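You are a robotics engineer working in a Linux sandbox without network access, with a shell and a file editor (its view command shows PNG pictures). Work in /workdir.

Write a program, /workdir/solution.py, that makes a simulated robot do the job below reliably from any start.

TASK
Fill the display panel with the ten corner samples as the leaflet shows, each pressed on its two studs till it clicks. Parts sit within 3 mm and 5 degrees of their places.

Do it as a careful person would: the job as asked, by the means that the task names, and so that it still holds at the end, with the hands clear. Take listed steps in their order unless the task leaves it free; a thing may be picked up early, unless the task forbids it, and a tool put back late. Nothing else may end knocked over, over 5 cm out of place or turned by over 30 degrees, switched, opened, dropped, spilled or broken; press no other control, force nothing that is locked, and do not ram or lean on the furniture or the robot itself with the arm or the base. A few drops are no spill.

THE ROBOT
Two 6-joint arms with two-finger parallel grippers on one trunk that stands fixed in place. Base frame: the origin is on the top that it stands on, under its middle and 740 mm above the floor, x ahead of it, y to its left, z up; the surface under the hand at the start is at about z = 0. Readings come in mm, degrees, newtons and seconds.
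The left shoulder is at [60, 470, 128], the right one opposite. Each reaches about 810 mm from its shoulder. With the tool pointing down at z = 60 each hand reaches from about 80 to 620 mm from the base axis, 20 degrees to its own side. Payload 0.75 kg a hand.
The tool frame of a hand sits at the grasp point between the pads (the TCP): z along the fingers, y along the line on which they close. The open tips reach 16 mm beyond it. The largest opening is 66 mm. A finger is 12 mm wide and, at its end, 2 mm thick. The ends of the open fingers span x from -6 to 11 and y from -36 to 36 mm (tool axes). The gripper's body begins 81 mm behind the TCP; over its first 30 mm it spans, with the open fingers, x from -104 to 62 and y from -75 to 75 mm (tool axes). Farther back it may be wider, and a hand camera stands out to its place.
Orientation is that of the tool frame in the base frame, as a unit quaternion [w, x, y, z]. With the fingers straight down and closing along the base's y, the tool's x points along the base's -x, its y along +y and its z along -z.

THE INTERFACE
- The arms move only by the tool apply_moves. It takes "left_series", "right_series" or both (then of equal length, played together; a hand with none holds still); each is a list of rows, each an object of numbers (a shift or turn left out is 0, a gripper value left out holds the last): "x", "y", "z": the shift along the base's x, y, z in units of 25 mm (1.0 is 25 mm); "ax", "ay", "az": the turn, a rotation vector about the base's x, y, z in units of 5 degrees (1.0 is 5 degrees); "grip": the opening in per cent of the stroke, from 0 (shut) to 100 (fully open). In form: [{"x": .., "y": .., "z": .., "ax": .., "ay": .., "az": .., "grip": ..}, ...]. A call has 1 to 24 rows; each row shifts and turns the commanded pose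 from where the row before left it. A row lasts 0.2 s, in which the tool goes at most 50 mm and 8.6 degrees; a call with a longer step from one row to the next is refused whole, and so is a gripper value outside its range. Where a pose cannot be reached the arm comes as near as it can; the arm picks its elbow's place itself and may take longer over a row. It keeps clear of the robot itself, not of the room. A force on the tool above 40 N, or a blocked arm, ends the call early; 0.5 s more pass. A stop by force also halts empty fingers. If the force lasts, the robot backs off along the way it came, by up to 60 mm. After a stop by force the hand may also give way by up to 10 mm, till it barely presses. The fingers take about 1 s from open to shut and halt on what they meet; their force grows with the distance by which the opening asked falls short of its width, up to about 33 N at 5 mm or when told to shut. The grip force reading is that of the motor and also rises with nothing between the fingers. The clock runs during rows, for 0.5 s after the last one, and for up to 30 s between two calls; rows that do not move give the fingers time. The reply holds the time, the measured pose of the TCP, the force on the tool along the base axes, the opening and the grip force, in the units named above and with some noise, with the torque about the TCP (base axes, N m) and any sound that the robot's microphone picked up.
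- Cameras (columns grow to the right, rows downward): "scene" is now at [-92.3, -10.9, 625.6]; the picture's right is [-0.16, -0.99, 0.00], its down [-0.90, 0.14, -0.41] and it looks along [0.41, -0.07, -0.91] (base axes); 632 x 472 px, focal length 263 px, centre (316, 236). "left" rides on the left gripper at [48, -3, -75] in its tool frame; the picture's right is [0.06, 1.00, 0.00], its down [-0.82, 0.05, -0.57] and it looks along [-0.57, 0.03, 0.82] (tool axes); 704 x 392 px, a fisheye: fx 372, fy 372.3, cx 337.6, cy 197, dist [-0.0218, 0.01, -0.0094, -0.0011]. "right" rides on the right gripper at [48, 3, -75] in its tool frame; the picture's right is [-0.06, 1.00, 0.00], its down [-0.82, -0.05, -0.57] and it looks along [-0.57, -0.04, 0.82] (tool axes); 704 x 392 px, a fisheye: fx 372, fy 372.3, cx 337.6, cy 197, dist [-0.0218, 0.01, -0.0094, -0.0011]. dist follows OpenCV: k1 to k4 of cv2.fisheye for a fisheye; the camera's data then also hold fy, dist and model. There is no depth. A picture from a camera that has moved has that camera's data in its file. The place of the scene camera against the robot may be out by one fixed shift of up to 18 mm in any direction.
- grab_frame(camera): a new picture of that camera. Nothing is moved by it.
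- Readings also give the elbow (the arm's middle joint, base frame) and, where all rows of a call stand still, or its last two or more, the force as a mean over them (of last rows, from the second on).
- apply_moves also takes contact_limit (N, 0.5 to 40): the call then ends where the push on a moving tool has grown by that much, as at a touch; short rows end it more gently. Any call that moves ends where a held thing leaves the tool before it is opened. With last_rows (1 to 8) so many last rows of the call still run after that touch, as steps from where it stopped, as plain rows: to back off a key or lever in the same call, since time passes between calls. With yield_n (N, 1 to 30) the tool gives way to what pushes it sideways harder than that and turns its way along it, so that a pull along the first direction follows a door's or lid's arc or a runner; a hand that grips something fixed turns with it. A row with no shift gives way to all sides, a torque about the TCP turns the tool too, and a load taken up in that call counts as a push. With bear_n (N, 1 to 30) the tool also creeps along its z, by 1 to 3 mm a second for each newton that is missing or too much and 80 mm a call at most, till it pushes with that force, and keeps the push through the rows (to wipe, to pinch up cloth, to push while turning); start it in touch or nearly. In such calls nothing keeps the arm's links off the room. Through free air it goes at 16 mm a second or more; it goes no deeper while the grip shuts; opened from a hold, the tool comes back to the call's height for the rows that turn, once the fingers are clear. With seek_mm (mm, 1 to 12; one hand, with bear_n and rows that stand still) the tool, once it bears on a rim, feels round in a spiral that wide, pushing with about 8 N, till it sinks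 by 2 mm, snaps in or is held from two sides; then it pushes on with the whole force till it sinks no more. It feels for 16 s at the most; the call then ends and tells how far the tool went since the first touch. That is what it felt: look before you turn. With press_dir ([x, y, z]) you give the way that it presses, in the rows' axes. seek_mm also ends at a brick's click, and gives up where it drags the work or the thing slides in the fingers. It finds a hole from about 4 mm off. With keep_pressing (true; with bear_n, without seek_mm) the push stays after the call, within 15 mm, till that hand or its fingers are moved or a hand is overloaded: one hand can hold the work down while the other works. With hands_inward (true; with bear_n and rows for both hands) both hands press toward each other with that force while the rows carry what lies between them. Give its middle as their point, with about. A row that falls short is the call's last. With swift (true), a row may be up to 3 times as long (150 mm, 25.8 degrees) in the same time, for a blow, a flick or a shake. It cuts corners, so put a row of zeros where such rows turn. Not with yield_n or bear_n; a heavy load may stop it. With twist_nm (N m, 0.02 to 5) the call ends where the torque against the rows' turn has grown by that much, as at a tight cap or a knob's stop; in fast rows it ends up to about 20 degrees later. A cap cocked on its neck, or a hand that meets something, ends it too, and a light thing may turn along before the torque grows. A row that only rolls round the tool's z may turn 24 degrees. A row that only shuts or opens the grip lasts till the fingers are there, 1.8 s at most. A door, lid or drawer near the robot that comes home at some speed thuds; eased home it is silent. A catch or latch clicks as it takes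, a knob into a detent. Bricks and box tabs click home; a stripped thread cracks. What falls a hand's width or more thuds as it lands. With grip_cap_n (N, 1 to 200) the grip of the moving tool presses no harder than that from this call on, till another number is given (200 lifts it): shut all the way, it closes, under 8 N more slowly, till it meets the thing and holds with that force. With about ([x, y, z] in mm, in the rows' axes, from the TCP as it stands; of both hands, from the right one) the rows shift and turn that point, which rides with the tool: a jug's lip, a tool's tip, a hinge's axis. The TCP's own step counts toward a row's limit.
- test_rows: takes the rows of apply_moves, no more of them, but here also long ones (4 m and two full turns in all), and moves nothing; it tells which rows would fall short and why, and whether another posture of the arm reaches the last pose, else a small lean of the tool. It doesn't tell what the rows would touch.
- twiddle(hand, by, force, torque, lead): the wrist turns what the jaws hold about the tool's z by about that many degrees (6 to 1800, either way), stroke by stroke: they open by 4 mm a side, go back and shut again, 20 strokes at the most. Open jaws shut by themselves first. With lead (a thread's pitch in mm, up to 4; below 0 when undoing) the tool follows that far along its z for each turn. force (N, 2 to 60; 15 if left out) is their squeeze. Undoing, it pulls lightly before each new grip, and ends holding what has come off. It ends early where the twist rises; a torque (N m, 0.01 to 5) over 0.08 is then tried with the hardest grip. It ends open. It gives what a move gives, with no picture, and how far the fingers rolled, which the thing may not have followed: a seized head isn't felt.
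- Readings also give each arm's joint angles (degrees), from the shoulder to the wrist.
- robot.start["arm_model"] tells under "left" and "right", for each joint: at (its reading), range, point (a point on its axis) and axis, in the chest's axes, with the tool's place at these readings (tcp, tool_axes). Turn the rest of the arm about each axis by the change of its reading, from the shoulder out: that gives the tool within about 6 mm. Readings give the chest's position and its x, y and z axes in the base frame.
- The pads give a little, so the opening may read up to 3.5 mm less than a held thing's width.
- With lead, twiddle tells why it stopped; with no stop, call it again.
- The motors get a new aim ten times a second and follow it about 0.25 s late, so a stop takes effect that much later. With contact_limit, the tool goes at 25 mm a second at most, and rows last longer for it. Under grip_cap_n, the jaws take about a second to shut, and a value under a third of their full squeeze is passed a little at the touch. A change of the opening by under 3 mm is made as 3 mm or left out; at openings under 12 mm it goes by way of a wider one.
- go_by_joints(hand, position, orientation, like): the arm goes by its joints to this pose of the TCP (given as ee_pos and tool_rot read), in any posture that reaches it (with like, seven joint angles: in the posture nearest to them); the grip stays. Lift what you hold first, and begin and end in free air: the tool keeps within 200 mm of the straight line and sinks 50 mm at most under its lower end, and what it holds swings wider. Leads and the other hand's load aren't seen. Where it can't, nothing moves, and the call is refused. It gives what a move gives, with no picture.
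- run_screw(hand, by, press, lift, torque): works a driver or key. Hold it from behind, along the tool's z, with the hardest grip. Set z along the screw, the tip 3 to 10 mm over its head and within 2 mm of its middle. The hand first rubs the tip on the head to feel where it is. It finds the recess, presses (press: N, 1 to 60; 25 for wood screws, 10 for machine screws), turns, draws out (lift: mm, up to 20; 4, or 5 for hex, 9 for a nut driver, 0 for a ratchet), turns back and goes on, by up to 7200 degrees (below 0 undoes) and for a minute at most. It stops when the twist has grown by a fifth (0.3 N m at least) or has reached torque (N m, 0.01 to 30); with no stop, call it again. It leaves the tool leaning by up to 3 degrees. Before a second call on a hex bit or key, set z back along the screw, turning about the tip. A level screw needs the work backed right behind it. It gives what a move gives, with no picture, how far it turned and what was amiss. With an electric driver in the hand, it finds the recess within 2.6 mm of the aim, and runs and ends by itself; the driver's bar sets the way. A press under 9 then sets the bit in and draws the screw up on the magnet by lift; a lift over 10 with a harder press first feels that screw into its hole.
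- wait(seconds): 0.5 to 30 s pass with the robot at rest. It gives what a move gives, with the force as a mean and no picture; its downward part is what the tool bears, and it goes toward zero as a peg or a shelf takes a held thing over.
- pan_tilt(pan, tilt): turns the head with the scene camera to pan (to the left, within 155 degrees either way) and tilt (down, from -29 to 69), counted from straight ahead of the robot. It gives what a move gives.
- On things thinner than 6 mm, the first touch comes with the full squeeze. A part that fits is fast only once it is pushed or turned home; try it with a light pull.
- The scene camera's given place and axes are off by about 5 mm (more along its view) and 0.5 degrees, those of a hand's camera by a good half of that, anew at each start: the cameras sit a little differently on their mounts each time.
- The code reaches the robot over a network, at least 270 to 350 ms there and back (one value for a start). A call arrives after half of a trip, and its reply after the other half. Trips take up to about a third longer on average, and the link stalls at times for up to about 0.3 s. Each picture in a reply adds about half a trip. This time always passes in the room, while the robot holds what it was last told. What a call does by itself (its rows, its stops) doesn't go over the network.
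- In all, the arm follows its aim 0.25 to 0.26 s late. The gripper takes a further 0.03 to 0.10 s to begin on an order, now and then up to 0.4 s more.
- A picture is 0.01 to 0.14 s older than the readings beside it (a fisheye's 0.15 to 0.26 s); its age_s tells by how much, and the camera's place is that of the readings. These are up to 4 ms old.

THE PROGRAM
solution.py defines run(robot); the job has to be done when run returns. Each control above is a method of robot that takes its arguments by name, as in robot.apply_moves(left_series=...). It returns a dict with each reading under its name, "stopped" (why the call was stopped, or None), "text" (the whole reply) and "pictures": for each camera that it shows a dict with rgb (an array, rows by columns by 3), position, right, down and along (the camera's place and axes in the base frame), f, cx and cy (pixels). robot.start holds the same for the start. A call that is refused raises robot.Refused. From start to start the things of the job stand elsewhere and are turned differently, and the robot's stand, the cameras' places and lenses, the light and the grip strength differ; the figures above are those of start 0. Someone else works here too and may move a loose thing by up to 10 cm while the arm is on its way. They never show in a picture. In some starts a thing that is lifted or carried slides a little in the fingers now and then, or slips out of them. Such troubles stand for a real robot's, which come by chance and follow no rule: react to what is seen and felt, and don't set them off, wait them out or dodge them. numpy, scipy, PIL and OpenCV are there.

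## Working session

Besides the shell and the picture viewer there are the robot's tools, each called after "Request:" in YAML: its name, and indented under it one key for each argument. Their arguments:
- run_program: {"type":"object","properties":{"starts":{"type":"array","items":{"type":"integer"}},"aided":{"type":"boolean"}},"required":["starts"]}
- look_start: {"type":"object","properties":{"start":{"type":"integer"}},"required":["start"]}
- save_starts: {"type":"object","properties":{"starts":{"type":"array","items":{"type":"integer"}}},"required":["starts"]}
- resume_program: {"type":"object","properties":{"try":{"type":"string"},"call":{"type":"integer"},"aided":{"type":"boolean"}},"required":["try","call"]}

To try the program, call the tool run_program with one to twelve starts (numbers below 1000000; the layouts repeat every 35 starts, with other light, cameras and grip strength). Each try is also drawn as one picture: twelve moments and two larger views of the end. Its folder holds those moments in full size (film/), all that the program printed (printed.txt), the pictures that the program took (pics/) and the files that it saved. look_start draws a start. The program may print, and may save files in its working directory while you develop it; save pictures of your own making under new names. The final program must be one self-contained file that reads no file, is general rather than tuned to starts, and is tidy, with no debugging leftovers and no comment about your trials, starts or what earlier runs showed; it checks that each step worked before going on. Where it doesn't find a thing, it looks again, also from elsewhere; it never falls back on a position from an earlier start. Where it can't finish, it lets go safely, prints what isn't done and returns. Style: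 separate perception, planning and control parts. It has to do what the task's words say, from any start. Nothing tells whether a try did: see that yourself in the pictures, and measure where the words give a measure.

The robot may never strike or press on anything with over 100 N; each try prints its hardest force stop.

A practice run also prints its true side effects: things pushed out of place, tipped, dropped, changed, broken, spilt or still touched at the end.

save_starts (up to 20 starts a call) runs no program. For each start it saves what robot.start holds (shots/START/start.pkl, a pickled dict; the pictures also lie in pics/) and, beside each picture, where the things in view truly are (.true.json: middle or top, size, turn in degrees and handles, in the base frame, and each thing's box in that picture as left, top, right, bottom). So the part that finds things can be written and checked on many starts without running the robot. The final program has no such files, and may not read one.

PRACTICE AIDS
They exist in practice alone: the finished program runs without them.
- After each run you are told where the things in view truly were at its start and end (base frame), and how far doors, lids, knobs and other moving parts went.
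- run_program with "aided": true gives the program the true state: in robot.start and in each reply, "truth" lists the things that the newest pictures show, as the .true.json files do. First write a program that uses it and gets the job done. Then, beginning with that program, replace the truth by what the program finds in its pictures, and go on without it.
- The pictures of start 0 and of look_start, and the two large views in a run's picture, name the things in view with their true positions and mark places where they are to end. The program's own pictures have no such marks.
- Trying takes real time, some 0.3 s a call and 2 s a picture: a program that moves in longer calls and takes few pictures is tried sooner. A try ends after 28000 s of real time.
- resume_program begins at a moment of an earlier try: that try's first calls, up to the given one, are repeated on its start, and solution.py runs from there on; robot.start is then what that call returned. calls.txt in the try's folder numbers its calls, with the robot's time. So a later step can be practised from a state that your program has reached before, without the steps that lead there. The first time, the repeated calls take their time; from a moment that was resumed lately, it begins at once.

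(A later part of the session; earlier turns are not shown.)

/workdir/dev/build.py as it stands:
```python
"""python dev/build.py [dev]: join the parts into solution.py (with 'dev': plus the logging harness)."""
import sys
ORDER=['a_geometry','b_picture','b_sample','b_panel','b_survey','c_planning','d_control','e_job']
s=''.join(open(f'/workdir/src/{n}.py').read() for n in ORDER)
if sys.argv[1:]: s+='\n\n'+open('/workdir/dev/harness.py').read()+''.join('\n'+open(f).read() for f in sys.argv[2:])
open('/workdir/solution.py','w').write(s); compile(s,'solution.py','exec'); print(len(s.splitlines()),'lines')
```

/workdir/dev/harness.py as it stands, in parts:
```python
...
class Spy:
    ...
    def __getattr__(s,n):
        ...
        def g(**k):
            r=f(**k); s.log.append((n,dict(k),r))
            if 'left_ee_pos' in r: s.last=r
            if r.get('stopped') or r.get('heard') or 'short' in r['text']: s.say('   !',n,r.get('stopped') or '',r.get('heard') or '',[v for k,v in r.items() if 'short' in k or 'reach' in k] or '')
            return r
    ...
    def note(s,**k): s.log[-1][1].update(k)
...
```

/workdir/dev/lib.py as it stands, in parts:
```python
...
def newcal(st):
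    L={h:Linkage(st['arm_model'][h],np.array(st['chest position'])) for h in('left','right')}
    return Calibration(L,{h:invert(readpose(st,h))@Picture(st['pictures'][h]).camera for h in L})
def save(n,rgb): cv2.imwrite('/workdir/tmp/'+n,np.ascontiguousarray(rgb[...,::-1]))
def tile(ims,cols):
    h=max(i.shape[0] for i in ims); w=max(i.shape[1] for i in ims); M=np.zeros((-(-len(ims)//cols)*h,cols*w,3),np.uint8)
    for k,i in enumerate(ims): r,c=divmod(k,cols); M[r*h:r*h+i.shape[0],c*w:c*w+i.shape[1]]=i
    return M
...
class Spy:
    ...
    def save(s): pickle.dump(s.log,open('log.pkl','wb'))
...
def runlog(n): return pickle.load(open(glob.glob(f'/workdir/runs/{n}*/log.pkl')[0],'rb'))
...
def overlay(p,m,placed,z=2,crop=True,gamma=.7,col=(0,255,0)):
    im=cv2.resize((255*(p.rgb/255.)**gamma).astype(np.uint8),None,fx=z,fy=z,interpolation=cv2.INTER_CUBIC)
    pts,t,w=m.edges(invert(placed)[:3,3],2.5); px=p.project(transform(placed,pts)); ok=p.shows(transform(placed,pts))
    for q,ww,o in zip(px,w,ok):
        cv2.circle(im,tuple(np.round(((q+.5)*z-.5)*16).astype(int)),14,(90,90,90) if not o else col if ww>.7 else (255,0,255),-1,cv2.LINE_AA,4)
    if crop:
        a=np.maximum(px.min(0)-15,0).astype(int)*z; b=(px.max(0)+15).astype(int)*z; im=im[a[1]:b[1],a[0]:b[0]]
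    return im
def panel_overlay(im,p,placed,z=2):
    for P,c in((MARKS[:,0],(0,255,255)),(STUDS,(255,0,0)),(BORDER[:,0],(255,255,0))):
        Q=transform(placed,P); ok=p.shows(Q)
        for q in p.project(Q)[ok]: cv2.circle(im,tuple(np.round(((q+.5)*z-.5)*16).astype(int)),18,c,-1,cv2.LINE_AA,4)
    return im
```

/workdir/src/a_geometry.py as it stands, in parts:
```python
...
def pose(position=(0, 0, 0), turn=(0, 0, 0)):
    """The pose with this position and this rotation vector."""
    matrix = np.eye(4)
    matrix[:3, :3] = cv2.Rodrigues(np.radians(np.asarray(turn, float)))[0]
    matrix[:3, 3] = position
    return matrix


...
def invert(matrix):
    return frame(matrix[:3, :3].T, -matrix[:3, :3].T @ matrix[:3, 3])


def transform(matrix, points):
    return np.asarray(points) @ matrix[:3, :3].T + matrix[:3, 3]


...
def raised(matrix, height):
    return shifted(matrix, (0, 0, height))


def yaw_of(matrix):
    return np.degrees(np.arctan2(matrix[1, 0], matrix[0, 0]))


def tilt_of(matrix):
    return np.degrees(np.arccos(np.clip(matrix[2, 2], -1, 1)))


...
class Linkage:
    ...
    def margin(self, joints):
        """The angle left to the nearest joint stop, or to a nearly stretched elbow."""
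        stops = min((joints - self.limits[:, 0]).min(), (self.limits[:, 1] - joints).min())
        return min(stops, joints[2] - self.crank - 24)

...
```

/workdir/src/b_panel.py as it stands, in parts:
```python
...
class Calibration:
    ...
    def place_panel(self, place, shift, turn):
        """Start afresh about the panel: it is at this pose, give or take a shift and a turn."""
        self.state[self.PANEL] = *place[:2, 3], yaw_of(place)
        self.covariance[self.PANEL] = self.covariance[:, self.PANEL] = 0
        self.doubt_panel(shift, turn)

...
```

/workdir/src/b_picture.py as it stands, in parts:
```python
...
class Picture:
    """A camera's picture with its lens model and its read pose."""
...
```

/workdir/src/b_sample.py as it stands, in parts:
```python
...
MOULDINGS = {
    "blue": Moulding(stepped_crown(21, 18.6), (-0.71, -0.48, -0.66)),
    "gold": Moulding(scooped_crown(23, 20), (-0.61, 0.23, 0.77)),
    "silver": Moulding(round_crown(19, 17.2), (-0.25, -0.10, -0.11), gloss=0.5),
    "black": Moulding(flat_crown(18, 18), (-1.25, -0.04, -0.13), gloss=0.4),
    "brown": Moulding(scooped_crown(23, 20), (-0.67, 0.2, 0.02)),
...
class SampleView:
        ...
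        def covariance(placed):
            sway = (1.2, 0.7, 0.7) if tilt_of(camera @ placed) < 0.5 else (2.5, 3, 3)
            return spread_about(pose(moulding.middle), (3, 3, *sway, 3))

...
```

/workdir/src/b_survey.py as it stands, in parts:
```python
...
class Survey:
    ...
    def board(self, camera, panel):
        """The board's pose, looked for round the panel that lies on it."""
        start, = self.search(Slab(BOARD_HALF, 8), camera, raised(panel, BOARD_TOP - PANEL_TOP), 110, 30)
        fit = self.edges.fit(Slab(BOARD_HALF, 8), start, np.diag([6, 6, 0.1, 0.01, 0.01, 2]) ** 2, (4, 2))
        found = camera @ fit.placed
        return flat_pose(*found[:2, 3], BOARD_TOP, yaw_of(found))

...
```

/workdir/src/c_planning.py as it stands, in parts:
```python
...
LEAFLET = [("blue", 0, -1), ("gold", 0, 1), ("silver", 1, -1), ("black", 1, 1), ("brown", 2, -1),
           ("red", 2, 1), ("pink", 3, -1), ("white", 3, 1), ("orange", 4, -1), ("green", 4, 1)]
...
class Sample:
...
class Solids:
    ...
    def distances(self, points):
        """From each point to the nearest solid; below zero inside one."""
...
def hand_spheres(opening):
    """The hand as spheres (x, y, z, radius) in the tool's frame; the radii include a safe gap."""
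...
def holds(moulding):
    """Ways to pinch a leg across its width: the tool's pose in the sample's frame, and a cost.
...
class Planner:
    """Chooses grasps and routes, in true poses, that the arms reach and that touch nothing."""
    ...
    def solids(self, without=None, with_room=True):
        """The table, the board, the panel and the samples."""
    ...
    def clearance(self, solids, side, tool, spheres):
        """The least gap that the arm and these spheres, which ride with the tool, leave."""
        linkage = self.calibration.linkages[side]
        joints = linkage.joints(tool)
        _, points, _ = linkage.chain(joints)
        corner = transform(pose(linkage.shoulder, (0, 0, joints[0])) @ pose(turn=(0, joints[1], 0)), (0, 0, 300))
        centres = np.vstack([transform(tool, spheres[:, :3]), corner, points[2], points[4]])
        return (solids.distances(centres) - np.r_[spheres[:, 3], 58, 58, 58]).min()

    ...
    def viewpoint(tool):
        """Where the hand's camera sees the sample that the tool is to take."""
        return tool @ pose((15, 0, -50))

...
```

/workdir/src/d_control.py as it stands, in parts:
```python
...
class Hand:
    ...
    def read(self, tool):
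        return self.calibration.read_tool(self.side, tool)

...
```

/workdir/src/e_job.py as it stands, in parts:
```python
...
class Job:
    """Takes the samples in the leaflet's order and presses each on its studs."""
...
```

```bash
cd /workdir; cat >> dev/harness.py <<'E'
def snapshot(j):
    c=j.calibration
    return dict(state=c.state.copy(),cov=c.covariance.copy(),last=dict(c.last_joints),board=j.planner.board,head_error=j.head_error,
        samples=[(s.place,s.seated) for s in j.samples],hands={k:(h.sample and h.sample.name,h.hold,h.white,h.arm.command,h.arm.in_step,h.arm.bias.copy(),h.parked) for k,h in j.hands.items()})
_init=Job.__init__
def _i(j,robot):
    _init(j,robot); R.job=j
Job.__init__=_i
E
python - <<'E'
import re
p='/workdir/dev/harness.py'; s=open(p).read()
s=s.replace("            r=f(**k); s.log.append","            if s.job: s.note(snap=snapshot(s.job))\n            r=f(**k); s.log.append")
open(p,'w').write(s)
E
cat >> dev/lib.py <<'E'
def restore(L,i):
    """Calibration, samples and planner as they stood after call i."""
    s=L[i][1]['snap']; c=newcal(L[0][2]); c.state=s['state'].copy(); c.covariance=s['cov'].copy(); c.last_joints=dict(s['last'])
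    S=[Sample(*x) for x in LEAFLET]
    for a,(p,q) in zip(S,s['samples']): a.place,a.seated=p,q
    P=Planner(c,S); P.board=s['board']; return c,{x.name:x for x in S},P
def lastread(L,i,side):
    while side+'_ee_pos' not in L[i][2]: i-=1
    return L[i][2]
def truthat(L,i,n):
    while True:
        for t in L[i][2].get('truth',[]):
            if t['name'].startswith(n): return t
        i-=1
E
python - <<'E'
exec(open('dev/lib.py').read())
L=runlog('020'); c=newcal(L[0][2]); k=L[22][1]; c.place_panel(k['panel'],1,1)
S=[Sample(*x) for x in LEAFLET]; P=Planner(c,S); P.board=k['board']; print(P.board[:3,3],yaw_of(P.board))
k=L[25][1]; s=S[0]; s.place=k['camera']@k['placed']; print(s.place, transform(s.place,[(0,0,0),(76,0,0),(0,76,0)]))
sol=P.solids(s)
for hold,cost in holds(s.moulding):
    tool=s.place@hold
    pts=transform(tool,hand_spheres(35)[:,:3]); d=sol.distances(pts)-hand_spheres(35)[:,3]
    print(hold[:3,3],round(180-tilt_of(hold)),'margin',round(P.margin('right',tool,raised(tool,25),P.viewpoint(tool)),1),'gap',[round(P.clearance(sol,'right',w,hand_spheres(35)),1) for w in (tool,raised(tool,25),P.viewpoint(tool))],hand_spheres(35)[d.argmin()],pts[d.argmin()])
E
```

```text
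[356.94 -16.5    9.  ] -0.060052741713031564
[[   0.98    0.2    -0.03  173.88]
 [  -0.2     0.97   -0.17 -492.41]
 [  -0.      0.17    0.99    1.83]
 [   0.      0.      0.      1.  ]] [[ 173.88 -492.41    1.83]
 [ 248.36 -507.53    1.62]
 [ 188.81 -419.02   14.76]]
[36.  10.5 21. ] 0 margin 21.5 gap [np.float64(2.0), np.float64(2.0), np.float64(-3.4)] [ -25.  -75. -120.   12.] [ 216.6  -590.4   129.64]
[38.95 10.5  21.78] 10 margin 27.8 gap [np.float64(-1.8), np.float64(-1.8), np.float64(-9.2)] [ -25.  -75. -120.   12.] [ 239.71 -594.16  124.27]
[41.81 10.5  22.03] 20 margin 33.9 gap [np.float64(-4.6), np.float64(-4.6), np.float64(-13.9)] [ -25.  -75. -120.   12.] [ 261.5  -596.95  114.97]
[43.98 10.5  21.83] 28 margin 38.6 gap [np.float64(-6.0), np.float64(-6.0), np.float64(-16.6)] [ -25.  -75. -120.   12.] [ 277.54 -598.44  104.87]
[50.  10.5 21. ] 0 margin 23.8 gap [np.float64(-0.8), np.float64(-0.8), np.float64(-6.2)] [ -25.  -75. -120.   12.] [ 230.32 -593.19  129.6 ]
[54.4  10.5  21.97] 15 margin 33.5 gap [np.float64(-6.1), np.float64(-6.1), np.float64(-14.5)] [ -25.  -75. -120.   12.] [ 264.53 -598.47  120.06]
[32.47 10.5  21.88] 12 margin 13.9 gap [np.float64(-16.2), np.float64(-8.1), np.float64(-14.9)] [  58.   20. -120.   12.] [ 127.68 -474.43  132.5 ]
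[42.  10.5 21. ] 0 margin 11.1 gap [np.float64(-24.3), np.float64(-19.8), np.float64(-10.6)] [-100.  -20.  -85.   12.] [ 119.73 -469.14  111.64]
[44.95 10.5  21.78] 10 margin 8.5 gap [np.float64(-5.7), np.float64(-3.0), np.float64(-15.4)] [-100.  -20.  -85.   12.] [ 138.06 -475.78  128.2 ]
[47.81 10.5  22.03] 20 margin 6.7 gap [np.float64(-5.7), np.float64(-5.7), np.float64(-18.9)] [  25.   75. -120.   12.] [ 267.38 -598.15  114.95]
[49.98 10.5  21.83] 28 margin 5.6 gap [np.float64(-7.2), np.float64(-7.2), np.float64(-20.7)] [  25.   75. -120.   12.] [ 283.42 -599.63  104.86]
[56.  10.5 21. ] 0 margin 10.7 gap [np.float64(-10.5), np.float64(-10.5), np.float64(-13.3)] [-100.  -20.  -85.   12.] [ 133.45 -471.93  111.6 ]
[60.4  10.5  21.97] 15 margin 7.2 gap [np.float64(-7.3), np.float64(-7.3), np.float64(-20.1)] [  25.   75. -120.   12.] [ 270.41 -599.66  120.04]
[38.47 10.5  21.88] 12 margin 14.8 gap [np.float64(-41.4), np.float64(-38.5), np.float64(-17.3)] [-100.  -20.  -85.   12.] [ 101.77 -461.72   90.24]
[10.5 36.  21. ] 0 margin 17.4 gap [np.float64(-31.7), np.float64(-18.7), np.float64(-2.8)] [ 25.  75. -85.  12.] [ 109.53 -486.68  108.34]
[10.5  38.95 21.78] 10 margin 18.7 gap [np.float64(-31.0), np.float64(-11.8), np.float64(-2.2)] [ 25.  75. -85.  12.] [ 112.97 -469.85  115.2 ]
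[10.5  41.81 22.03] 20 margin 20.8 gap [np.float64(-24.7), np.float64(-8.1), np.float64(3.9)] [ 25.  75. -85.  12.] [ 116.55 -452.28  118.92]
[10.5  43.98 21.83] 28 margin 22.9 gap [np.float64(-16.5), np.float64(-7.4), np.float64(6.2)] [ 25.  75. -85.  12.] [ 119.44 -438.05  119.56]
[10.5 50.  21. ] 0 margin 17.8 gap [np.float64(-31.6), np.float64(-16.3), np.float64(-2.8)] [ 25.  75. -85.  12.] [ 112.28 -473.16  110.72]
[10.5  54.4  21.97] 15 margin 20.9 gap [np.float64(-22.3), np.float64(-7.2), np.float64(5.2)] [ 25.  75. -85.  12.] [ 117.5  -447.6   119.84]
[10.5  32.47 21.88] 12 margin 17.4 gap [np.float64(-28.2), np.float64(-26.1), np.float64(-25.2)] [-25.  75. -85.  12.] [ 114.95 -460.11  117.3 ]
[10.5 42.  21. ] 0 margin 17.6 gap [np.float64(-32.1), np.float64(-17.6), np.float64(2.4)] [-25. -75. -85.  12.] [ 110.71 -480.88  109.36]
[10.5  44.95 21.78] 10 margin 19.1 gap [np.float64(-29.5), np.float64(-10.8), np.float64(12.4)] [-25. -75. -85.  12.] [ 114.15 -464.05  116.22]
[10.5  47.81 22.03] 20 margin 21.4 gap [np.float64(-21.7), np.float64(-7.1), np.float64(6.0)] [-25. -75. -85.  12.] [ 117.72 -446.48  119.94]
[10.5  49.98 21.83] 28 margin 23.6 gap [np.float64(-12.6), np.float64(-6.4), np.float64(6.5)] [-25. -75. -85.  12.] [ 120.62 -432.25  120.58]
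[10.5 56.  21. ] 0 margin 18.0 gap [np.float64(-30.5), np.float64(-15.3), np.float64(8.3)] [-25. -75. -85.  12.] [ 113.46 -467.36  111.74]
[10.5  60.4  21.97] 15 margin 21.5 gap [np.float64(-18.9), np.float64(-6.1), np.float64(7.9)] [-25. -75. -85.  12.] [ 118.68 -441.81  120.86]
[10.5  38.47 21.88] 12 margin 17.2 gap [np.float64(-28.5), np.float64(-27.2), np.float64(-11.9)] [-25. -75. -85.  12.] [ 106.84 -499.8    99.76]
```

```bash
cd /workdir; python - <<'E'
p='src/c_planning.py'; s=open(p).read()
s=s.replace('''        """The least gap that the arm and these spheres, which ride with the tool, leave."""''','''        """The least gap that the arm and these spheres, which ride with the tool, leave.

        It is counted in mm at the fingertips, and in coarser units farther back, where the safe gap is wider.
        """''')
s=s.replace('''        return (solids.distances(centres) - np.r_[spheres[:, 3], 58, 58, 58]).min()''','''        radii = np.r_[spheres[:, 3], 58, 58, 58]
        return ((solids.distances(centres) - radii) / np.clip(radii / 3, 1, 4)).min()''')
s=s.replace("return tool @ pose((15, 0, -50))","return raised(tool @ pose((15, 0, 0)), 50)")
open(p,'w').write(s)
E
python dev/build.py dev
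```

```text
1683 lines
```

Request:
run_program:
  starts: [0,3]
  aided: true

```text
start 0: the program ran to its end; ended at 1094 s after 509 calls; force stops 1, the hardest at 40 N; side effects: none; picture: runs/021_start0/film.png
truly, at the start (base frame, mm): gold corner sample middle [452.0, 347.0, 19.0], turned 98.0 degrees; black corner sample middle [464.0, 210.0, 18.0], turned -89.0 degrees; red corner sample middle [358.0, -240.0, 18.0], turned -77.0 degrees; white corner sample middle [358.0, 210.0, 18.0], turned -91.0 degrees; green corner sample middle [253.0, -240.0, 18.0], turned -92.0 degrees; blue corner sample middle [202.0, -476.0, 14.0], turned 124.0 degrees; silver corner sample middle [509.0, -399.0, 18.0], turned 51.0 degrees; brown corner sample middle [92.0, 172.0, 10.0], turned -32.0 degrees; pink corner sample middle [289.0, 346.0, 18.0], turned -75.0 degrees; orange corner sample middle [463.0, -240.0, 18.0], turned -76.0 degrees; display panel middle [357.0, -15.0, 20.0], turned -90.0 degrees; sample job board middle [357.0, -15.0, 5.0], turned -90.0 degrees; leaflet middle [649.0, -1.0, 133.0], turned -90.0 degrees; yellow shirt middle [424.0, 509.0, 36.0], its own corners (two of the hem, then the upper outer ends) [[319.0, 494.0, 6.0], [408.0, 469.0, 6.0], [493.0, 448.0, 12.0], [353.0, 565.0, 5.0]], the middle of its top edge [525.0, 559.0, 12.0], 21% lying open; shirt tray middle [422.0, 505.0, 45.0], turned -90.0 degrees
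truly, at the end (base frame, mm): gold corner sample middle [449.0, 51.0, 35.0], turned -91.0 degrees; black corner sample middle [401.0, 51.0, 34.0], turned -90.0 degrees; red corner sample middle [360.0, -238.0, 18.0], turned -90.0 degrees; white corner sample middle [358.0, 210.0, 18.0], turned -91.0 degrees; green corner sample middle [254.0, -240.0, 18.0], turned -92.0 degrees; blue corner sample middle [450.0, -77.0, 35.0], turned -89.0 degrees; silver corner sample middle [401.0, -77.0, 34.0], turned -89.0 degrees; brown corner sample middle [349.0, -78.0, 35.0], turned -90.0 degrees; pink corner sample middle [289.0, 346.0, 18.0], turned -75.0 degrees; orange corner sample middle [463.0, -240.0, 18.0], turned -76.0 degrees; yellow shirt middle [424.0, 509.0, 36.0], its own corners (two of the hem, then the upper outer ends) [[319.0, 494.0, 6.0], [408.0, 469.0, 6.0], [493.0, 448.0, 12.0], [353.0, 565.0, 5.0]], the middle of its top edge [525.0, 559.0, 12.0], 21% lying open; shirt tray middle [422.0, 505.0, 45.0], turned -90.0 degrees
The brown sample: the panel isn't where it was.
The red sample: the panel isn't where it was.
The red sample: the panel isn't where it was.
The red sample: the panel isn't where it was.
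The red sample: the panel isn't where it was.
The red sample: the panel isn't where it was.
The red sample: the panel isn't where it was.
The red sample: the panel isn't where it was.
The red sample: the panel isn't where it was.
Not on the panel: red, pink, white, orange, green.

start 3: the program ran to its end; ended at 946 s after 512 calls; force stops 2, the hardest at 40 N; side effects: none; picture: runs/021_start3/film.png
truly, at the start (base frame, mm): gold corner sample middle [438.0, 362.0, 19.0], turned -166.0 degrees; black corner sample middle [464.0, 210.0, 18.0], turned -89.0 degrees; red corner sample middle [358.0, -240.0, 18.0], turned -77.0 degrees; white corner sample middle [358.0, 210.0, 18.0], turned -91.0 degrees; green corner sample middle [224.0, -223.0, 18.0], turned 100.0 degrees; blue corner sample middle [243.0, -379.0, 19.0], turned -11.0 degrees; silver corner sample middle [445.0, -451.0, 17.0], turned 50.0 degrees; brown corner sample middle [224.0, 202.0, 19.0], turned 103.0 degrees; pink corner sample middle [246.0, 341.0, 18.0], turned 65.0 degrees; orange corner sample middle [463.0, -240.0, 18.0], turned -76.0 degrees; display panel middle [357.0, -15.0, 20.0], turned -90.0 degrees; sample job board middle [357.0, -15.0, 5.0], turned -90.0 degrees; leaflet middle [641.0, -29.0, 133.0], turned -91.0 degrees
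truly, at the end (base frame, mm): gold corner sample middle [450.0, 49.0, 35.0], turned -90.0 degrees; black corner sample middle [401.0, 49.0, 34.0], turned -90.0 degrees; red corner sample middle [351.0, 49.0, 34.0], turned -90.0 degrees; white corner sample middle [300.0, 49.0, 34.0], turned -90.0 degrees; green corner sample middle [224.0, -223.0, 18.0], turned 100.0 degrees; blue corner sample middle [450.0, -79.0, 35.0], turned -90.0 degrees; silver corner sample middle [401.0, -79.0, 34.0], turned -90.0 degrees; brown corner sample middle [350.0, -79.0, 35.0], turned -89.0 degrees; pink corner sample middle [302.0, -79.0, 34.0], turned -90.0 degrees; orange corner sample middle [359.0, -233.0, 18.0], turned -90.0 degrees; yellow shirt middle [424.0, 509.0, 36.0], its own corners (two of the hem, then the upper outer ends) [[319.0, 494.0, 6.0], [407.0, 469.0, 6.0], [493.0, 448.0, 12.0], [353.0, 565.0, 5.0]], the middle of its top edge [525.0, 559.0, 12.0], 21% lying open; shirt tray middle [422.0, 505.0, 45.0], turned -90.0 degrees; display panel middle [357.0, -15.0, 20.0], turned -90.0 degrees
The brown sample: it doesn't click.
The orange sample: the panel isn't where it was.
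The orange sample: the panel isn't where it was.
The orange sample: the panel isn't where it was.
The orange sample: the panel isn't where it was.
The orange sample: the panel isn't where it was.
The orange sample: the panel isn't where it was.
The orange sample: the panel isn't where it was.
The orange sample: the panel isn't where it was.
Not on the panel: orange, green.
```

```bash
cd /workdir; ls -la --time-style=full-iso runs/021_start0 runs/021_start3 | grep -E "trace|log.pkl|calls"; head -120 runs/021_start0/trace.txt | cut -c1-200; tail -1 runs/021_start0/trace.txt; tail -1 runs/021_start3/trace.txt
```

```text
-rw-r--r--  1 agent agent     11967 1970-01-01 00:00:00.000000000 +0000 calls.txt
-rw-r--r--  1 agent agent 138119029 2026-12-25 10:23:27.832800589 +0000 log.pkl
-rw-r--r--  1 agent agent     15866 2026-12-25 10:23:27.624800598 +0000 trace.txt
-rw-r--r--  1 agent agent     11983 1970-01-01 00:00:00.000000000 +0000 calls.txt
-rw-r--r--  1 agent agent 139198017 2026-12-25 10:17:56.460815470 +0000 log.pkl
-rw-r--r--  1 agent agent     16744 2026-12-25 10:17:56.000815491 +0000 trace.txt
  7    10   panel left (268, 0.97) [355.9 -18.4   0.1] ([357.0, -15.0, 20.0], -90.0)
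 10    19   panel left (225, 0.96) [353.5 -19.1   0.1] ([357.0, -15.0, 20.0], -90.0)
 12    24   panel left (143, 1.0) [357.2 -16.7  -0. ] ([357.0, -15.0, 20.0], -90.0)
 15    32   panel right (249, 0.98) [356.8 -17.2  -0. ] ([357.0, -15.0, 20.0], -90.0)
 18    41   panel right (226, 0.95) [358.4 -16.    0.1] ([357.0, -15.0, 20.0], -90.0)
 20    46   panel right (133, 0.94) [357.3 -16.1  -0.1] ([357.0, -15.0, 20.0], -90.0)
 22    51 survey [] [357.3 -16.1  -0.1]
 23    51 == blue right at [ 201.4 -472.    13.7  -15.     9.8] hold [36.  10.5 21. ] lean 0 flipped False
 25    59   lying blue True 0.79 291 moved [ 3.  -0.9  1.6 -0.6  0.9  3.4] z,tilt [5.8 9.3] ([202.0, -476.0, 14.0], 124.0, 10, [-7.0, 34.0])
 27    61   lying blue True 0.78 266 moved [ 0.2 -0.7  0.2  1.4 -0.3  0.2] z,tilt [ 5.9 10.7] ([202.0, -476.0, 14.0], 124.0, 10, [-7.0, 34.0])
 31    66   held True 0.73 236 slid [-0.2  1.4  0.3  0.2  0.   0.1]
 33    73   held True 0.85 275 slid [ 0.9 -0.3  1.2 -0.6 -4.5  0.3]
 33    73   holes [ 1.8 -1.7 22.7  2.1 -1.5 20.3] (66, 0.97) F [-5.8 -5.8 -1.2]
 35    76   holes [-0.1 -1.1  9.3 -0.1 -1.1  9.4] (59, 0.94) F [4.4 5.4 0. ]
 40    83   holes [-0.2  1.1  3.8 -0.2  1.1  4. ] (57, 0.97) F [-1.8 -2.   7.3]
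 41    96    ! apply_moves stopped in row 6 (right hand): it sank and bears again, or is held from two sides; the commanded pose is now the measured one  
 42    96   holes [-1.   2.4  3.7 -0.9  2.5  3.9] (46, 0.92) F [ 0.2 -0.   9.5]
 46   101   held True 0.85 275 slid [ 0.   0.1  2.  -0.1 -0.1 -0. ]
 46   101   holes [ 0.3 -0.9  6.6  0.2 -1.   6.6] (56, 0.92) F [1.7 2.  1.4]
 51   108   holes [-0.1 -0.1  6.2 -0.2 -0.2  6.2] (60, 1.0) F [-3.1 -3.3  6. ]
 52   122    ! apply_moves stopped in row 6 (right hand): it sank and bears again, or is held from two sides; the commanded pose is now the measured one  
 53   122   holes [-0.9  2.   2.2 -0.8  2.1  3.2] (48, 1.0) F [-0.7 -1.3  9.4]
 59   130   holes [ 0.7 -0.4  9.5  0.5 -0.5  9.3] (58, 0.92) F [ 7.1  7.5 -0.2]
 61   133   holes [-0.6  1.7  3.6 -0.6  1.7  3.7] (47, 1.0) F [-1.4 -0.9  9.2]
 62   142    ! apply_moves stopped in row 6 (right hand): it sank and bears again, or is held from two sides; the commanded pose is now the measured one  
 63   142   holes [-1.1  2.6  4.5 -1.1  2.6  5.1] (47, 1.0) F [-3.  -3.2  9.1]
 67   146   holes [ 0.8 -0.7  8.   0.8 -0.7  8.1] (54, 0.89) F [5.5 6.3 0. ]
 72   153   holes [-0.9  2.4  1.5 -1.   2.3  1.7] (46, 1.0) F [0.9 1.  2.8]
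 74   157   press False [ 1.7  2.2 14.7] w 20.3
 77   160   lying blue True 0.95 324 moved [ 0.6  0.5  0.6  1.7 -1.7  0.4] z,tilt [25.6  2.4] ([449.0, -80.0, 36.0], -90.0, 0, [26.0, 45.0])
 82   170    ! apply_moves  snap 
 82   170   press True [-0.9  0.4 18.6] w 42.3
 84   173   done blue [355.8 -17.4  -0.1] ([450.0, -79.0, 35.0], -90.0, 0, [25.0, 44.0]) ([357.0, -15.0, 20.0], -90.0, 0, [9.0, 31.0]) real 297
 87   181 == gold left at [454.2 344.6  19.  -36.    0. ] hold [42.  11.5 21. ] lean 0 flipped True
 90   188   lying gold True 0.93 294 moved [ 2.4  2.   1.4 -0.3 -0.2 -1.1] z,tilt [10.4  0.4] ([452.0, 347.0, 19.0], 98.0, 0, [9.0, 29.0])
 92   191   lying gold True 0.92 224 moved [ 0.2  0.2  0.1  0.3 -0.   0.1] z,tilt [10.5  0.3] ([452.0, 347.0, 19.0], 98.0, 0, [9.0, 29.0])
 99   205   held True 0.97 167 slid [-1.1  0.1  1.   0.5  4.1 -0. ]
 99   205   holes [-0.1  0.6 32.1 -0.2  0.5 30.1] (68, 1.0) F [-2.1  2.2 -0.1]
102   209   holes [-0.2  0.3  4.8 -0.4  0.1  4.7] (52, 1.0) F [ 5.4 -5.6 -0.7]
106   215   held True 0.97 166 slid [ 0.1  0.  -2.2 -0.2 -0.1 -0. ]
106   215   holes [ 0.9 -0.4  3.9  0.8 -0.6  3.8] (47, 1.0) F [-0.3  0.2  3.2]
108   234   holes [-0.2 -0.4  1.2  0.6  0.4  1.5] (43, 1.0) F [-2.   0.4  9.2]
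109   237    ! apply_moves  snap 
109   237   press True [-3.8  0.4 23.6] w 22.4
114   242   lying gold True 0.85 254 moved [ 0.2  0.1 -0.3  0.1  0.  -1.5] z,tilt [24.7  0.1] ([449.0, 51.0, 35.0], -91.0, 0, [25.0, 45.0])
114   242   done gold [355.5 -15.6  -0. ] ([449.0, 51.0, 35.0], -91.0, 0, [25.0, 45.0]) ([357.0, -14.0, 20.0], -90.0, 0, [9.0, 31.0]) real 425
116   247 == silver right at [ 515.2 -404.    17.6  -84.     0. ] hold [34.   9.5 21. ] lean 0 flipped False
118   252   lying silver True 0.94 145 moved [-4.1 -6.6  0.7 -0.2  0.6  0.2] z,tilt [9.7 0.6] ([509.0, -399.0, 18.0], 51.0, 0, [9.0, 26.0])
120   254   lying silver True 0.93 142 moved [ 0.1 -0.1  0.2 -0.2  0.2 -0. ] z,tilt [9.9 0.9] ([509.0, -399.0, 18.0], 51.0, 0, [9.0, 26.0])
127   269   holes [-0.9 -0.7 35.6 -0.9 -0.7 35.7] (83, 0.81) F [-4.  -5.  -0.7]
129   272   holes [-0.3  0.5  8.6 -0.3  0.5  8.6] (61, 0.94) F [0.5 0.6 1.1]
131   275   holes [-0.5  1.3  3.9 -0.5  1.3  4. ] (56, 0.9) F [-1.9 -3.3 11.4]
132   287    ! apply_moves stopped in row 6 (right hand): it sank and bears again, or is held from two sides; the commanded pose is now the measured one  
133   287   held True 0.86 114 slid [-0.2  0.3 -1.4  1.6  0.7 -0.1]
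133   287   holes [-1.5  1.9  1.3 -1.5  1.8  1.9] (43, 0.98) F [-0.8 -0.7  9.5]
135   291   press False [ 1.3  1.  19.8] w 18.2
136   292    ! apply_moves stopped in row 2 (right hand): the force on the tool passed its limit at 40 N (the readings are from after the stop); the commanded pose is now the measured one  
139   295   lying silver True 0.78 119 moved [-0.   0.4  1.6 -0.2  0.4 -0. ] z,tilt [26.6  0.4] ([401.0, -78.0, 35.0], -90.0, 0, [26.0, 43.0])
145   306   press False [ 3.1  3.4 22. ] w 42.3
154   320    ! apply_moves  snap 
154   320   press True [ 2.4  3.4 25.7] w 42.7
156   322   done silver [355.8 -15.2  -0. ] ([401.0, -77.0, 34.0], -90.0, 0, [25.0, 42.0]) ([357.0, -14.0, 20.0], -90.0, 0, [9.0, 31.0]) real 569
159   331 == black left at [462.6 209.3  18.  135.    0. ] hold [ 9. 33. 21.] lean 0 flipped False
161   337   lying black True 0.83 237 moved [-0.3  1.2  0.3  0.  -0.2  1.3] z,tilt [9.3 0.2] ([464.0, 210.0, 18.0], -89.0, 0, [9.0, 27.0])
164   341   lying black True 0.85 241 moved [ 0.1 -0.3  0.1  0.1  0.1  0.1] z,tilt [9.4 0.1] ([464.0, 210.0, 18.0], -89.0, 0, [9.0, 27.0])
168   346   held True 0.77 192 slid [ 0.7  0.3 -0.3 -0.2 -0.3 -0.1]
170   350   held True 0.73 182 slid [-0.  -0.   0.2  0.2  0.   0. ]
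170   350   holes [-0.3  1.6 39.7 -0.1  1.8 40.1] (114, 0.84) F [-5.6  6.6 -1.5]
174   356   held True 0.77 191 slid [ 0.   0.  -0.1 -0.1 -0.   0. ]
174   356   holes [-0.4 -1.2  7.1 -0.5 -1.3  7.1] (85, 0.98) F [ 1.9 -2.6 -0.9]
179   364   held True 0.76 192 slid [-0.   0.1 -1.1  0.1 -0.   0.1]
179   364   holes [ 0.7 -0.6  1.2  0.7 -0.6  1.1] (57, 0.98) F [ 1.8 -2.1  8.4]
181   368   press False [ 2.2 -3.1 18.9] w 17.1
184   371   lying black True 0.73 206 moved [ 0.4  0.   1.   0.2 -0.3  0. ] z,tilt [26.   0.3] ([401.0, 51.0, 35.0], -90.0, 0, [26.0, 44.0])
190   382    ! apply_moves  snap 
190   382   press True [ 1.4 -1.9 20.8] w 42.0
192   385   done black [356.2 -14.8  -0. ] ([401.0, 51.0, 34.0], -90.0, 0, [25.0, 43.0]) ([357.0, -14.0, 20.0], -90.0, 0, [9.0, 31.0]) real 653
193   385 == brown left at [  87.7  165.7   10.  -165.     0. ] hold [41.  11.5 21.8] lean 10 flipped False
195   390   lying brown True 0.89 309 moved [-3.  -2.9 -0.8  0.4 -0.6 -2.5] z,tilt [-0.8  0.7] ([92.0, 172.0, 10.0], -32.0, 0, [0.0, 20.0])
197   392   lying brown True 0.97 282 moved [-0.5  0.1  0.6 -0.6  0.9  0.1] z,tilt [-0.3  0.4] ([92.0, 172.0, 10.0], -32.0, 0, [0.0, 20.0])
203   402   panel left None [356.2 -14.8  -0. ] ([357.0, -14.0, 20.0], -90.0)
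203   402 SETBACK in sight_holes the panel isn't where it was
203   402 SETBACK in mount the panel isn't where it was
211   426   put down
214   433 survey [] [356.2 -14.8  -0. ]
215   433 == brown left at [425.3 205.4  19.  135.    0. ] hold [43.8 11.5 22. ] lean 20 flipped False
218   442   lying brown True 0.93 267 moved [-0.8  0.7  2.   0.1  0.3  0.1] z,tilt [11.   0.3] ([428.0, 206.0, 19.0], -90.0, 0, [9.0, 29.0])
220   445   lying brown True 0.97 284 moved [ 0.  -0.5 -0.  -0.3  0.4  0. ] z,tilt [11.   0.7] ([428.0, 206.0, 19.0], -90.0, 0, [9.0, 29.0])
228   466   holes [-1.2  0.8 34.8 -1.3  0.7 35.2] (61, 0.97) F [ 0.5 -0.   1.3]
230   469   holes [-0.5 -0.  11.  -0.6 -0.1 11.1] (45, 1.0) F [0.7 0.  2. ]
232   472   holes [-0.9 -0.5  1.1 -0.9 -0.5  1.5] (46, 1.0) F [-0.4  2.8  7.6]
234   476    ! apply_moves  snap 
234   476   press True [ 3.4 -5.5 18.4] w 22.4
237   479   lying brown True 0.98 286 moved [ 0.1  0.   0.3 -0.1  0.4  0.1] z,tilt [25.3  0.4] ([349.0, -78.0, 35.0], -90.0, 0, [25.0, 45.0])
237   479   done brown [356.3 -15.2   0. ] ([349.0, -78.0, 35.0], -90.0, 0, [25.0, 45.0]) ([357.0, -14.0, 20.0], -90.0, 0, [9.0, 31.0]) real 799
240   490 == red right at [ 358.4 -240.5   18.   150.     0. ] hold [10.  38.  21.8] lean 10 flipped False
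242   496   lying red True 0.91 136 moved [ 3.   2.7  0.5  0.5 -0.  -2.1] z,tilt [9.5 0.5] ([359.0, -240.0, 18.0], -77.0, 0, [9.0, 27.0])
244   498   lying red True 1.0 140 moved [-0.1  0.1  0.5 -1.1  0.5 -0.3] z,tilt [10.   0.7] ([359.0, -240.0, 18.0], -77.0, 0, [9.0, 27.0])
252   517   holes [ 6.  -0.3 36.4  5.9 -0.4 36.3] (58, 0.78) F [-3.6 -6.2 -1.2]
254   520   holes [-3.5 -1.   8.1 -3.5 -1.   8.2] (40, 0.98) F [0.9 0.6 1.4]
259   527   panel right None [356.3 -15.2  -0. ] ([357.0, -13.0, 20.0], -90.0)
259   527 SETBACK in sight_holes the panel isn't where it was
259   527 SETBACK in mount the panel isn't where it was
267   552   put down
270   558 survey [] [356.3 -15.2  -0. ]
271   558 == red right at [ 356.4 -236.6   18.   135.     0. ] hold [10.  38.  21.8] lean 10 flipped False
274   567   lying red True 0.93 140 moved [ 3.6  1.2  0.1  0.8 -1.1  0.2] z,tilt [9.1 1.4] ([357.0, -234.0, 18.0], -90.0, 0, [9.0, 27.0])
276   570   lying red True 1.0 140 moved [-0.2  0.   1.3 -1.2  1.2 -0.1] z,tilt [10.4  0.4] ([357.0, -234.0, 18.0], -90.0, 0, [9.0, 27.0])
280   575   held True 1.0 122 slid [-0.6  1.6 -0.2  0.3 -0.3  0.5]
284   590   panel right None [356.3 -15.2  -0. ] ([357.0, -13.0, 20.0], -90.0)
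284   590 SETBACK in sight_holes the panel isn't where it was
284   590 SETBACK in mount the panel isn't where it was
292   614   put down
295   621 survey [] [356.3 -15.2  -0. ]
296   621 == red right at [ 356.4 -236.6   18.   135.     0. ] hold [10.  38.  21.8] lean 10 flipped False
299   631   lying red True 0.95 145 moved [ 2.9  1.7 -0.3  1.1 -1.5 -0. ] z,tilt [8.7 1.9] ([358.0, -235.0, 18.0], -90.0, 0, [9.0, 27.0])
301   633   lying red True 1.0 140 moved [-0.4 -0.1  1.5 -1.6  1.7  0.1] z,tilt [10.1  0.5] ([358.0, -235.0, 18.0], -90.0, 0, [9.0, 27.0])
305   638   held True 1.0 120 slid [-0.6  2.7 -0.2  0.3 -0.4  0.1]
309   654   holes [ 0.9  1.6 39.8  0.9  1.6 39.8] (75, 0.88) F [-0.8 -0.6  0.5]
313   659   holes [-0.8 -0.8  9.4 -0.8 -0.8  9.5] (41, 0.79) F [-2.7 -3.6 -1.6]
509  1094 end real 1714
512   946 end real 1381
```

```bash
cd /workdir; sed -n 7,125p runs/021_start3/trace.txt | grep -v "  lying\|  held" | cut -c1-150; cat > tmp/v1.py <<'E'
exec(open('/workdir/dev/lib.py').read())
def handpic(L,i):
    side=L[i][1]['camera'] if isinstance(L[i][1]['camera'],str) else list(L[i][2]['pictures'])[0]
    p=Picture(L[i][2]['pictures'][side]); 
    if 'clear' in L[i][1]: p.clear=L[i][1]['clear'].astype(np.float32)
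    return side,p
if __name__=='__main__':
    ims=[]
    for run,ii in (('021_start0',(203,259,284,252)),):
        L=runlog(run)
        for i in ii:
            side,p=handpic(L,i); k=L[i][1]
            im=overlay(p,MOULDINGS[k['name']],k['placed'],z=1,crop=False)
            panel_overlay(im,p,invert(k['camera'])@k['panel'],z=1); ims.append(im)
    save('a.png',tile(ims,2))
E
python tmp/v1.py
```

```text
 22    52 survey [] [364.6 -10.6   0.5]
 23    52 == blue right at [ 254.3 -378.6   18.3 -143.5    0. ] hold [10.5 42.  21. ] lean 0 flipped True
 33    74   holes [ 2.2  0.1 23.2  2.1  0.  22.9] (54, 0.87) F [-4.2 -3.6 -0.7]
 36    78   holes [ 0.6 -0.6  8.2  0.7 -0.5  8.1] (37, 0.79) F [4.6 4.3 0.3]
 39    83   holes [0.2 0.3 0.5 0.2 0.4 0.5] (43, 0.93) F [-1.1  0.1  9.2]
 41    87    ! apply_moves  snap 
 41    87   press True [-5.6 -4.7 20.1] w 20.0
 44    90   done blue [364.9 -10.8   0.6] ([450.0, -79.0, 35.0], -90.0, 0, [25.0, 44.0]) ([357.0, -15.0, 20.0], -90.0, 0, [9.0, 31.0]) real 118
 46    96 == gold left at [440.9 371.2  19.   60.5   0. ] hold [42.  11.5 21. ] lean 0 flipped True
 56   114   holes [-1.3 -0.8 34.9 -1.1 -0.6 35.1] (52, 0.98) F [-5.7  5.6 -1.4]
 60   119   holes [-2.4 -0.9 11.2 -2.4 -0.9 11.5] (40, 1.0) F [ 0.9 -0.2  1.6]
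 65   127   holes [ 0.3 -0.6  1.6  0.5 -0.5  1.6] (36, 0.97) F [-0.9 -0.1 13.7]
 67   131    ! apply_moves  snap 
 67   131   press True [-4.1  2.4 21.9] w 22.0
 71   135   done gold [364.2 -10.9   0.7] ([449.0, 49.0, 35.0], -90.0, 0, [25.0, 45.0]) ([357.0, -15.0, 20.0], -90.0, 0, [9.0, 31.0]) real 182
 73   140 == silver right at [ 458.4 -448.2   16.1  -83.5    8.5] hold [34.   9.5 21. ] lean 0 flipped False
 84   162   panel right (60, 0.58) [362.8  -7.7   1.1] ([357.0, -15.0, 20.0], -90.0)
 84   162   holes [-0.5 -1.4 34.3  0.1 -0.9 32.1] (60, 0.58) F [-3.8 -4.7 -0.7]
 86   165   holes [ 1.8 -1.7  7.3  1.4 -2.1  7.6] (70, 1.0) F [-2.  -2.7  1.6]
 91   172   holes [-0.6  0.   5.1 -0.6  0.   5. ] (59, 0.97) F [-1.4 -2.   3.7]
 92   188    ! apply_moves stopped in row 6 (right hand): it sank and bears again, or is held from two sides; the commanded pose is now the measured o
 93   188   holes [-0.9  1.7  0.2 -1.   1.7  0.6] (41, 1.0) F [ 0.1 -0.8  9.4]
 95   192   press False [ 1.   1.4 18.2] w 18.0
105   207   press False [-2.9 -3.  20.9] w 42.0
114   220    ! apply_moves  snap 
114   220   press True [-3.2 -4.3 21.5] w 41.6
116   223   done silver [363.9 -10.1   0.6] ([401.0, -79.0, 34.0], -90.0, 0, [25.0, 42.0]) ([357.0, -15.0, 20.0], -90.0, 0, [9.0, 31.0]) real 323
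119   232 == black left at [467.2 213.5  18.  135.5   0. ] hold [ 9. 33. 21.] lean 0 flipped False
129   250   holes [ 0.5  0.5 37.   0.7  0.7 37.3] (73, 0.72) F [-5.8  6.3 -1.1]
133   256   holes [ 0.6 -0.4  7.   0.5 -0.5  6.6] (54, 0.93) F [ 1.5 -3.1 -1.4]
135   259   holes [ 1.2 -1.1  1.1  1.1 -1.1  0.8] (43, 0.98) F [ 2.4 -3.1  4.6]
137   264   press False [ 5.  -6.1 19. ] w 17.2
138   265    ! apply_moves stopped in row 2 (left hand): the force on the tool passed its limit at 40 N (the readings are from after the stop); the co
148   280    ! apply_moves  snap 
148   280   press True [ 3.7 -4.4 22.7] w 42.0
150   284   done black [364.1  -9.4   0.8] ([401.0, 50.0, 34.0], -90.0, 0, [25.0, 43.0]) ([357.0, -15.0, 20.0], -90.0, 0, [9.0, 31.0]) real 417
151   284 == brown left at [231.6 204.6  19.  -29.5   0. ] hold [43.8 11.5 22. ] lean 20 flipped False
163   309   holes [-1.7 -1.2 37.6 -2.1 -1.6 37.9] (50, 0.96) F [-2.4  5.9 -1.5]
167   314   holes [-0.4 -0.7  3.5 -0.4 -0.7  3.3] (30, 1.0) F [  5.5 -11.2  -2.7]
172   322   holes [0.6 0.4 5.1 0.5 0.3 5.2] (32, 1.0) F [-1.2  3.1  3.3]
173   332    ! apply_moves stopped in row 6 (left hand): it sank and bears again, or is held from two sides; the commanded pose is now the measured on
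174   332   holes [-1.2 -0.1  1.2 -1.2 -0.2  1.8] (28, 1.0) F [0.1 0.7 9.3]
176   337   press False [ 1.2 -2.1 17.9] w 22.0
187   355   press False [-2.8  5.2 32.3] w 42.4
197   370   press False [-0.4 -0.2 35.9] w 42.8
200   374 SETBACK in mount it doesn't click
204   383 survey [] [363.3  -9.8   0.5]
205   383 == brown right at [365.5 -75.5  35.  141.5   0. ] hold [56.  11.5 21. ] lean 0 flipped True
218   405   holes [ 0.   0.1 30.7  0.   0.1 30.9] (73, 0.97) F [ 1.6  1.9 -1.2]
222   410   holes [ 0.2 -0.   9.7  0.1 -0.1  9.6] (58, 1.0) F [-4.1 -4.7 -0.9]
224   414   holes [-0.  -0.   2.3 -0.  -0.   2.6] (51, 1.0) F [0.8 0.8 6.1]
226   418   press False [ 0.1 -0.4 20.4] w 22.0
227   419    ! apply_moves stopped in row 2 (right hand): the force on the tool passed its limit at 40 N (the readings are from after the stop); the c
236   433   press False [ 0.7  0.6 20.4] w 42.8
244   445    ! apply_moves  snap 
244   445   press True [-2.5 -2.4 20.1] w 42.8
246   448   done brown [363.8 -10.4   0.7] ([349.0, -79.0, 35.0], -89.0, 0, [25.0, 45.0]) ([357.0, -15.0, 20.0], -90.0, 0, [9.0, 31.0]) real 681
247   448 == red right at [ 367.4 -234.4   18.   150.5    0. ] hold [10.  38.  21.8] lean 10 flipped False
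259   475   holes [-0.8 -2.7 37.9 -0.7 -2.6 37.7] (87, 0.98) F [-4.1 -6.5 -1.5]
261   478   holes [-0.  -0.6 10.4 -0.1 -0.7 10.4] (52, 1.0) F [0.4 0.6 2.1]
263   481   holes [-1.8 -0.2  1.9 -1.8 -0.2  1.8] (44, 0.86) F [-2.4 -3.1  8.4]
265   485   press False [ 0.   2.1 19.3] w 18.8
273   499    ! apply_moves  snap 
273   499   press True [-3.1 -5.7 19.9] w 41.6
276   503   done red [364.   -9.8   0.7] ([351.0, 50.0, 34.0], -90.0, 0, [25.0, 43.0]) ([357.0, -14.0, 20.0], -90.0, 0, [9.0, 31.0]) real 768
279   511 == pink left at [253.1 345.2  17.5 -68.5   0. ] hold [36.   9.  21.8] lean 10 flipped False
290   531   holes [-1.  -2.7 36.9 -1.2 -2.9 37. ] (63, 0.97) F [-2.9  7.7 -1.6]
293   535   holes [0.  0.6 9.4 0.1 0.7 9.2] (38, 1.0) F [ 0.9 -3.8 -0.2]
297   541   holes [-1.  -0.8  1.8 -0.9 -0.8  2.2] (35, 1.0) F [ 0.7 -2.7  8.3]
299   545   press False [ 1.  -2.5 18.3] w 16.8
307   559    ! apply_moves  snap 
307   559   press True [-4.   8.5 23.6] w 40.4
311   564   done pink [364.5 -10.2   0.6] ([301.0, -79.0, 34.0], -90.0, 0, [25.0, 42.0]) ([357.0, -15.0, 20.0], -90.0, 0, [9.0, 31.0]) real 853
312   564 == white left at [363.1 218.5  18.  135.5   0. ] hold [11. 37. 21.] lean 0 flipped False
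322   580   holes [ 0.   1.4 31.1  0.4  1.3 36.4] (57, 0.92) F [-2.9  5.2 -1.1]
326   586   holes [-1.5 -0.3  9.3 -1.5 -0.3  9.5] (48, 1.0) F [ 1.9 -2.7  0.5]
331   593   holes [ 0.2 -0.6  1.6  0.2 -0.5  1.4] (42, 1.0) F [ 0.2 -0.9  7.1]
333   598   press False [-1.6  2.5 16.7] w 20.8
343   613   press False [ 0.4 -2.3 21.2] w 42.0
350   624    ! apply_moves  snap 
350   624   press True [ 0.  -0.9 22.3] w 41.6
352   627   done white [364.7 -10.1   0.7] ([300.0, 49.0, 34.0], -90.0, 0, [25.0, 43.0]) ([357.0, -15.0, 20.0], -90.0, 0, [9.0, 31.0]) real 944
355   635 == orange right at [ 470.  -233.5   18.   150.5    0. ] hold [36.  10.5 21. ] lean 0 flipped False
366   655   panel right None [364.7 -10.1   0.7] ([357.0, -15.0, 20.0], -90.0)
```

View /workdir/tmp/a.png

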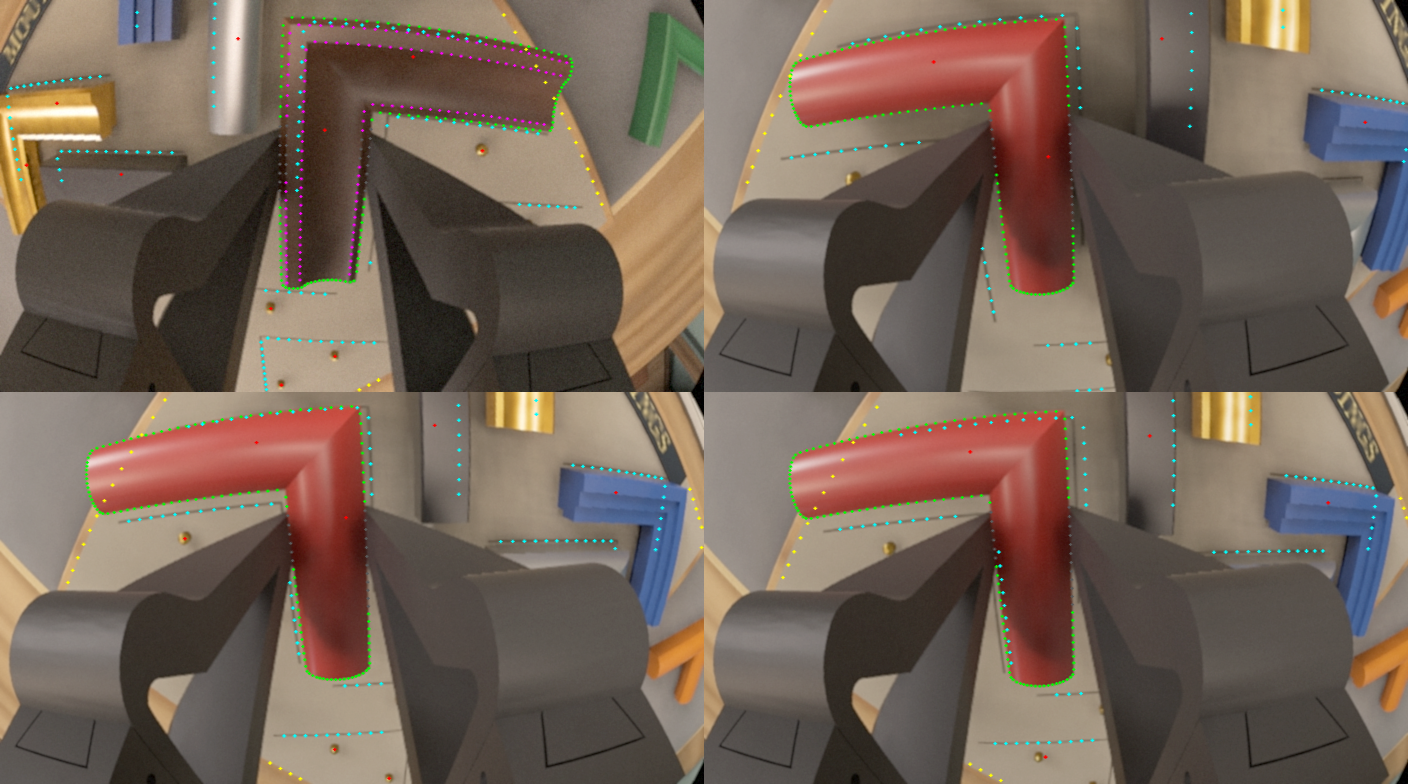

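```bash
cd /workdir; cat > tmp/v2.py <<'E'
exec(open('/workdir/tmp/v1.py').read().split("if __name__")[0])
ims=[]
for run,ii in (('021_start0',(72,133)),):
    L=runlog(run)
    for i in ii:
        side,p=handpic(L,i); k=L[i][1]
        im=overlay(p,MOULDINGS[k['name']],k['placed'],z=2,crop=False)
        panel_overlay(im,p,invert(k['camera'])@k['panel'],z=2); ims.append(im[:620])
        print(truthat(L,i,k['name']))
save('a.png',tile(ims,1))
E
python tmp/v2.py
```

```text
{'name': 'blue corner sample', 'centre': [450.0, -79.0, 36.0], 'size': [107.0, 69.0, 19.0], 'yaw': -90.0, 'tilt': 0, 'foot_top_z': [26.0, 45.0]}
{'name': 'silver corner sample', 'centre': [401.0, -77.0, 35.0], 'size': [107.0, 67.0, 17.0], 'yaw': -90.0, 'tilt': 0, 'foot_top_z': [26.0, 44.0]}
```

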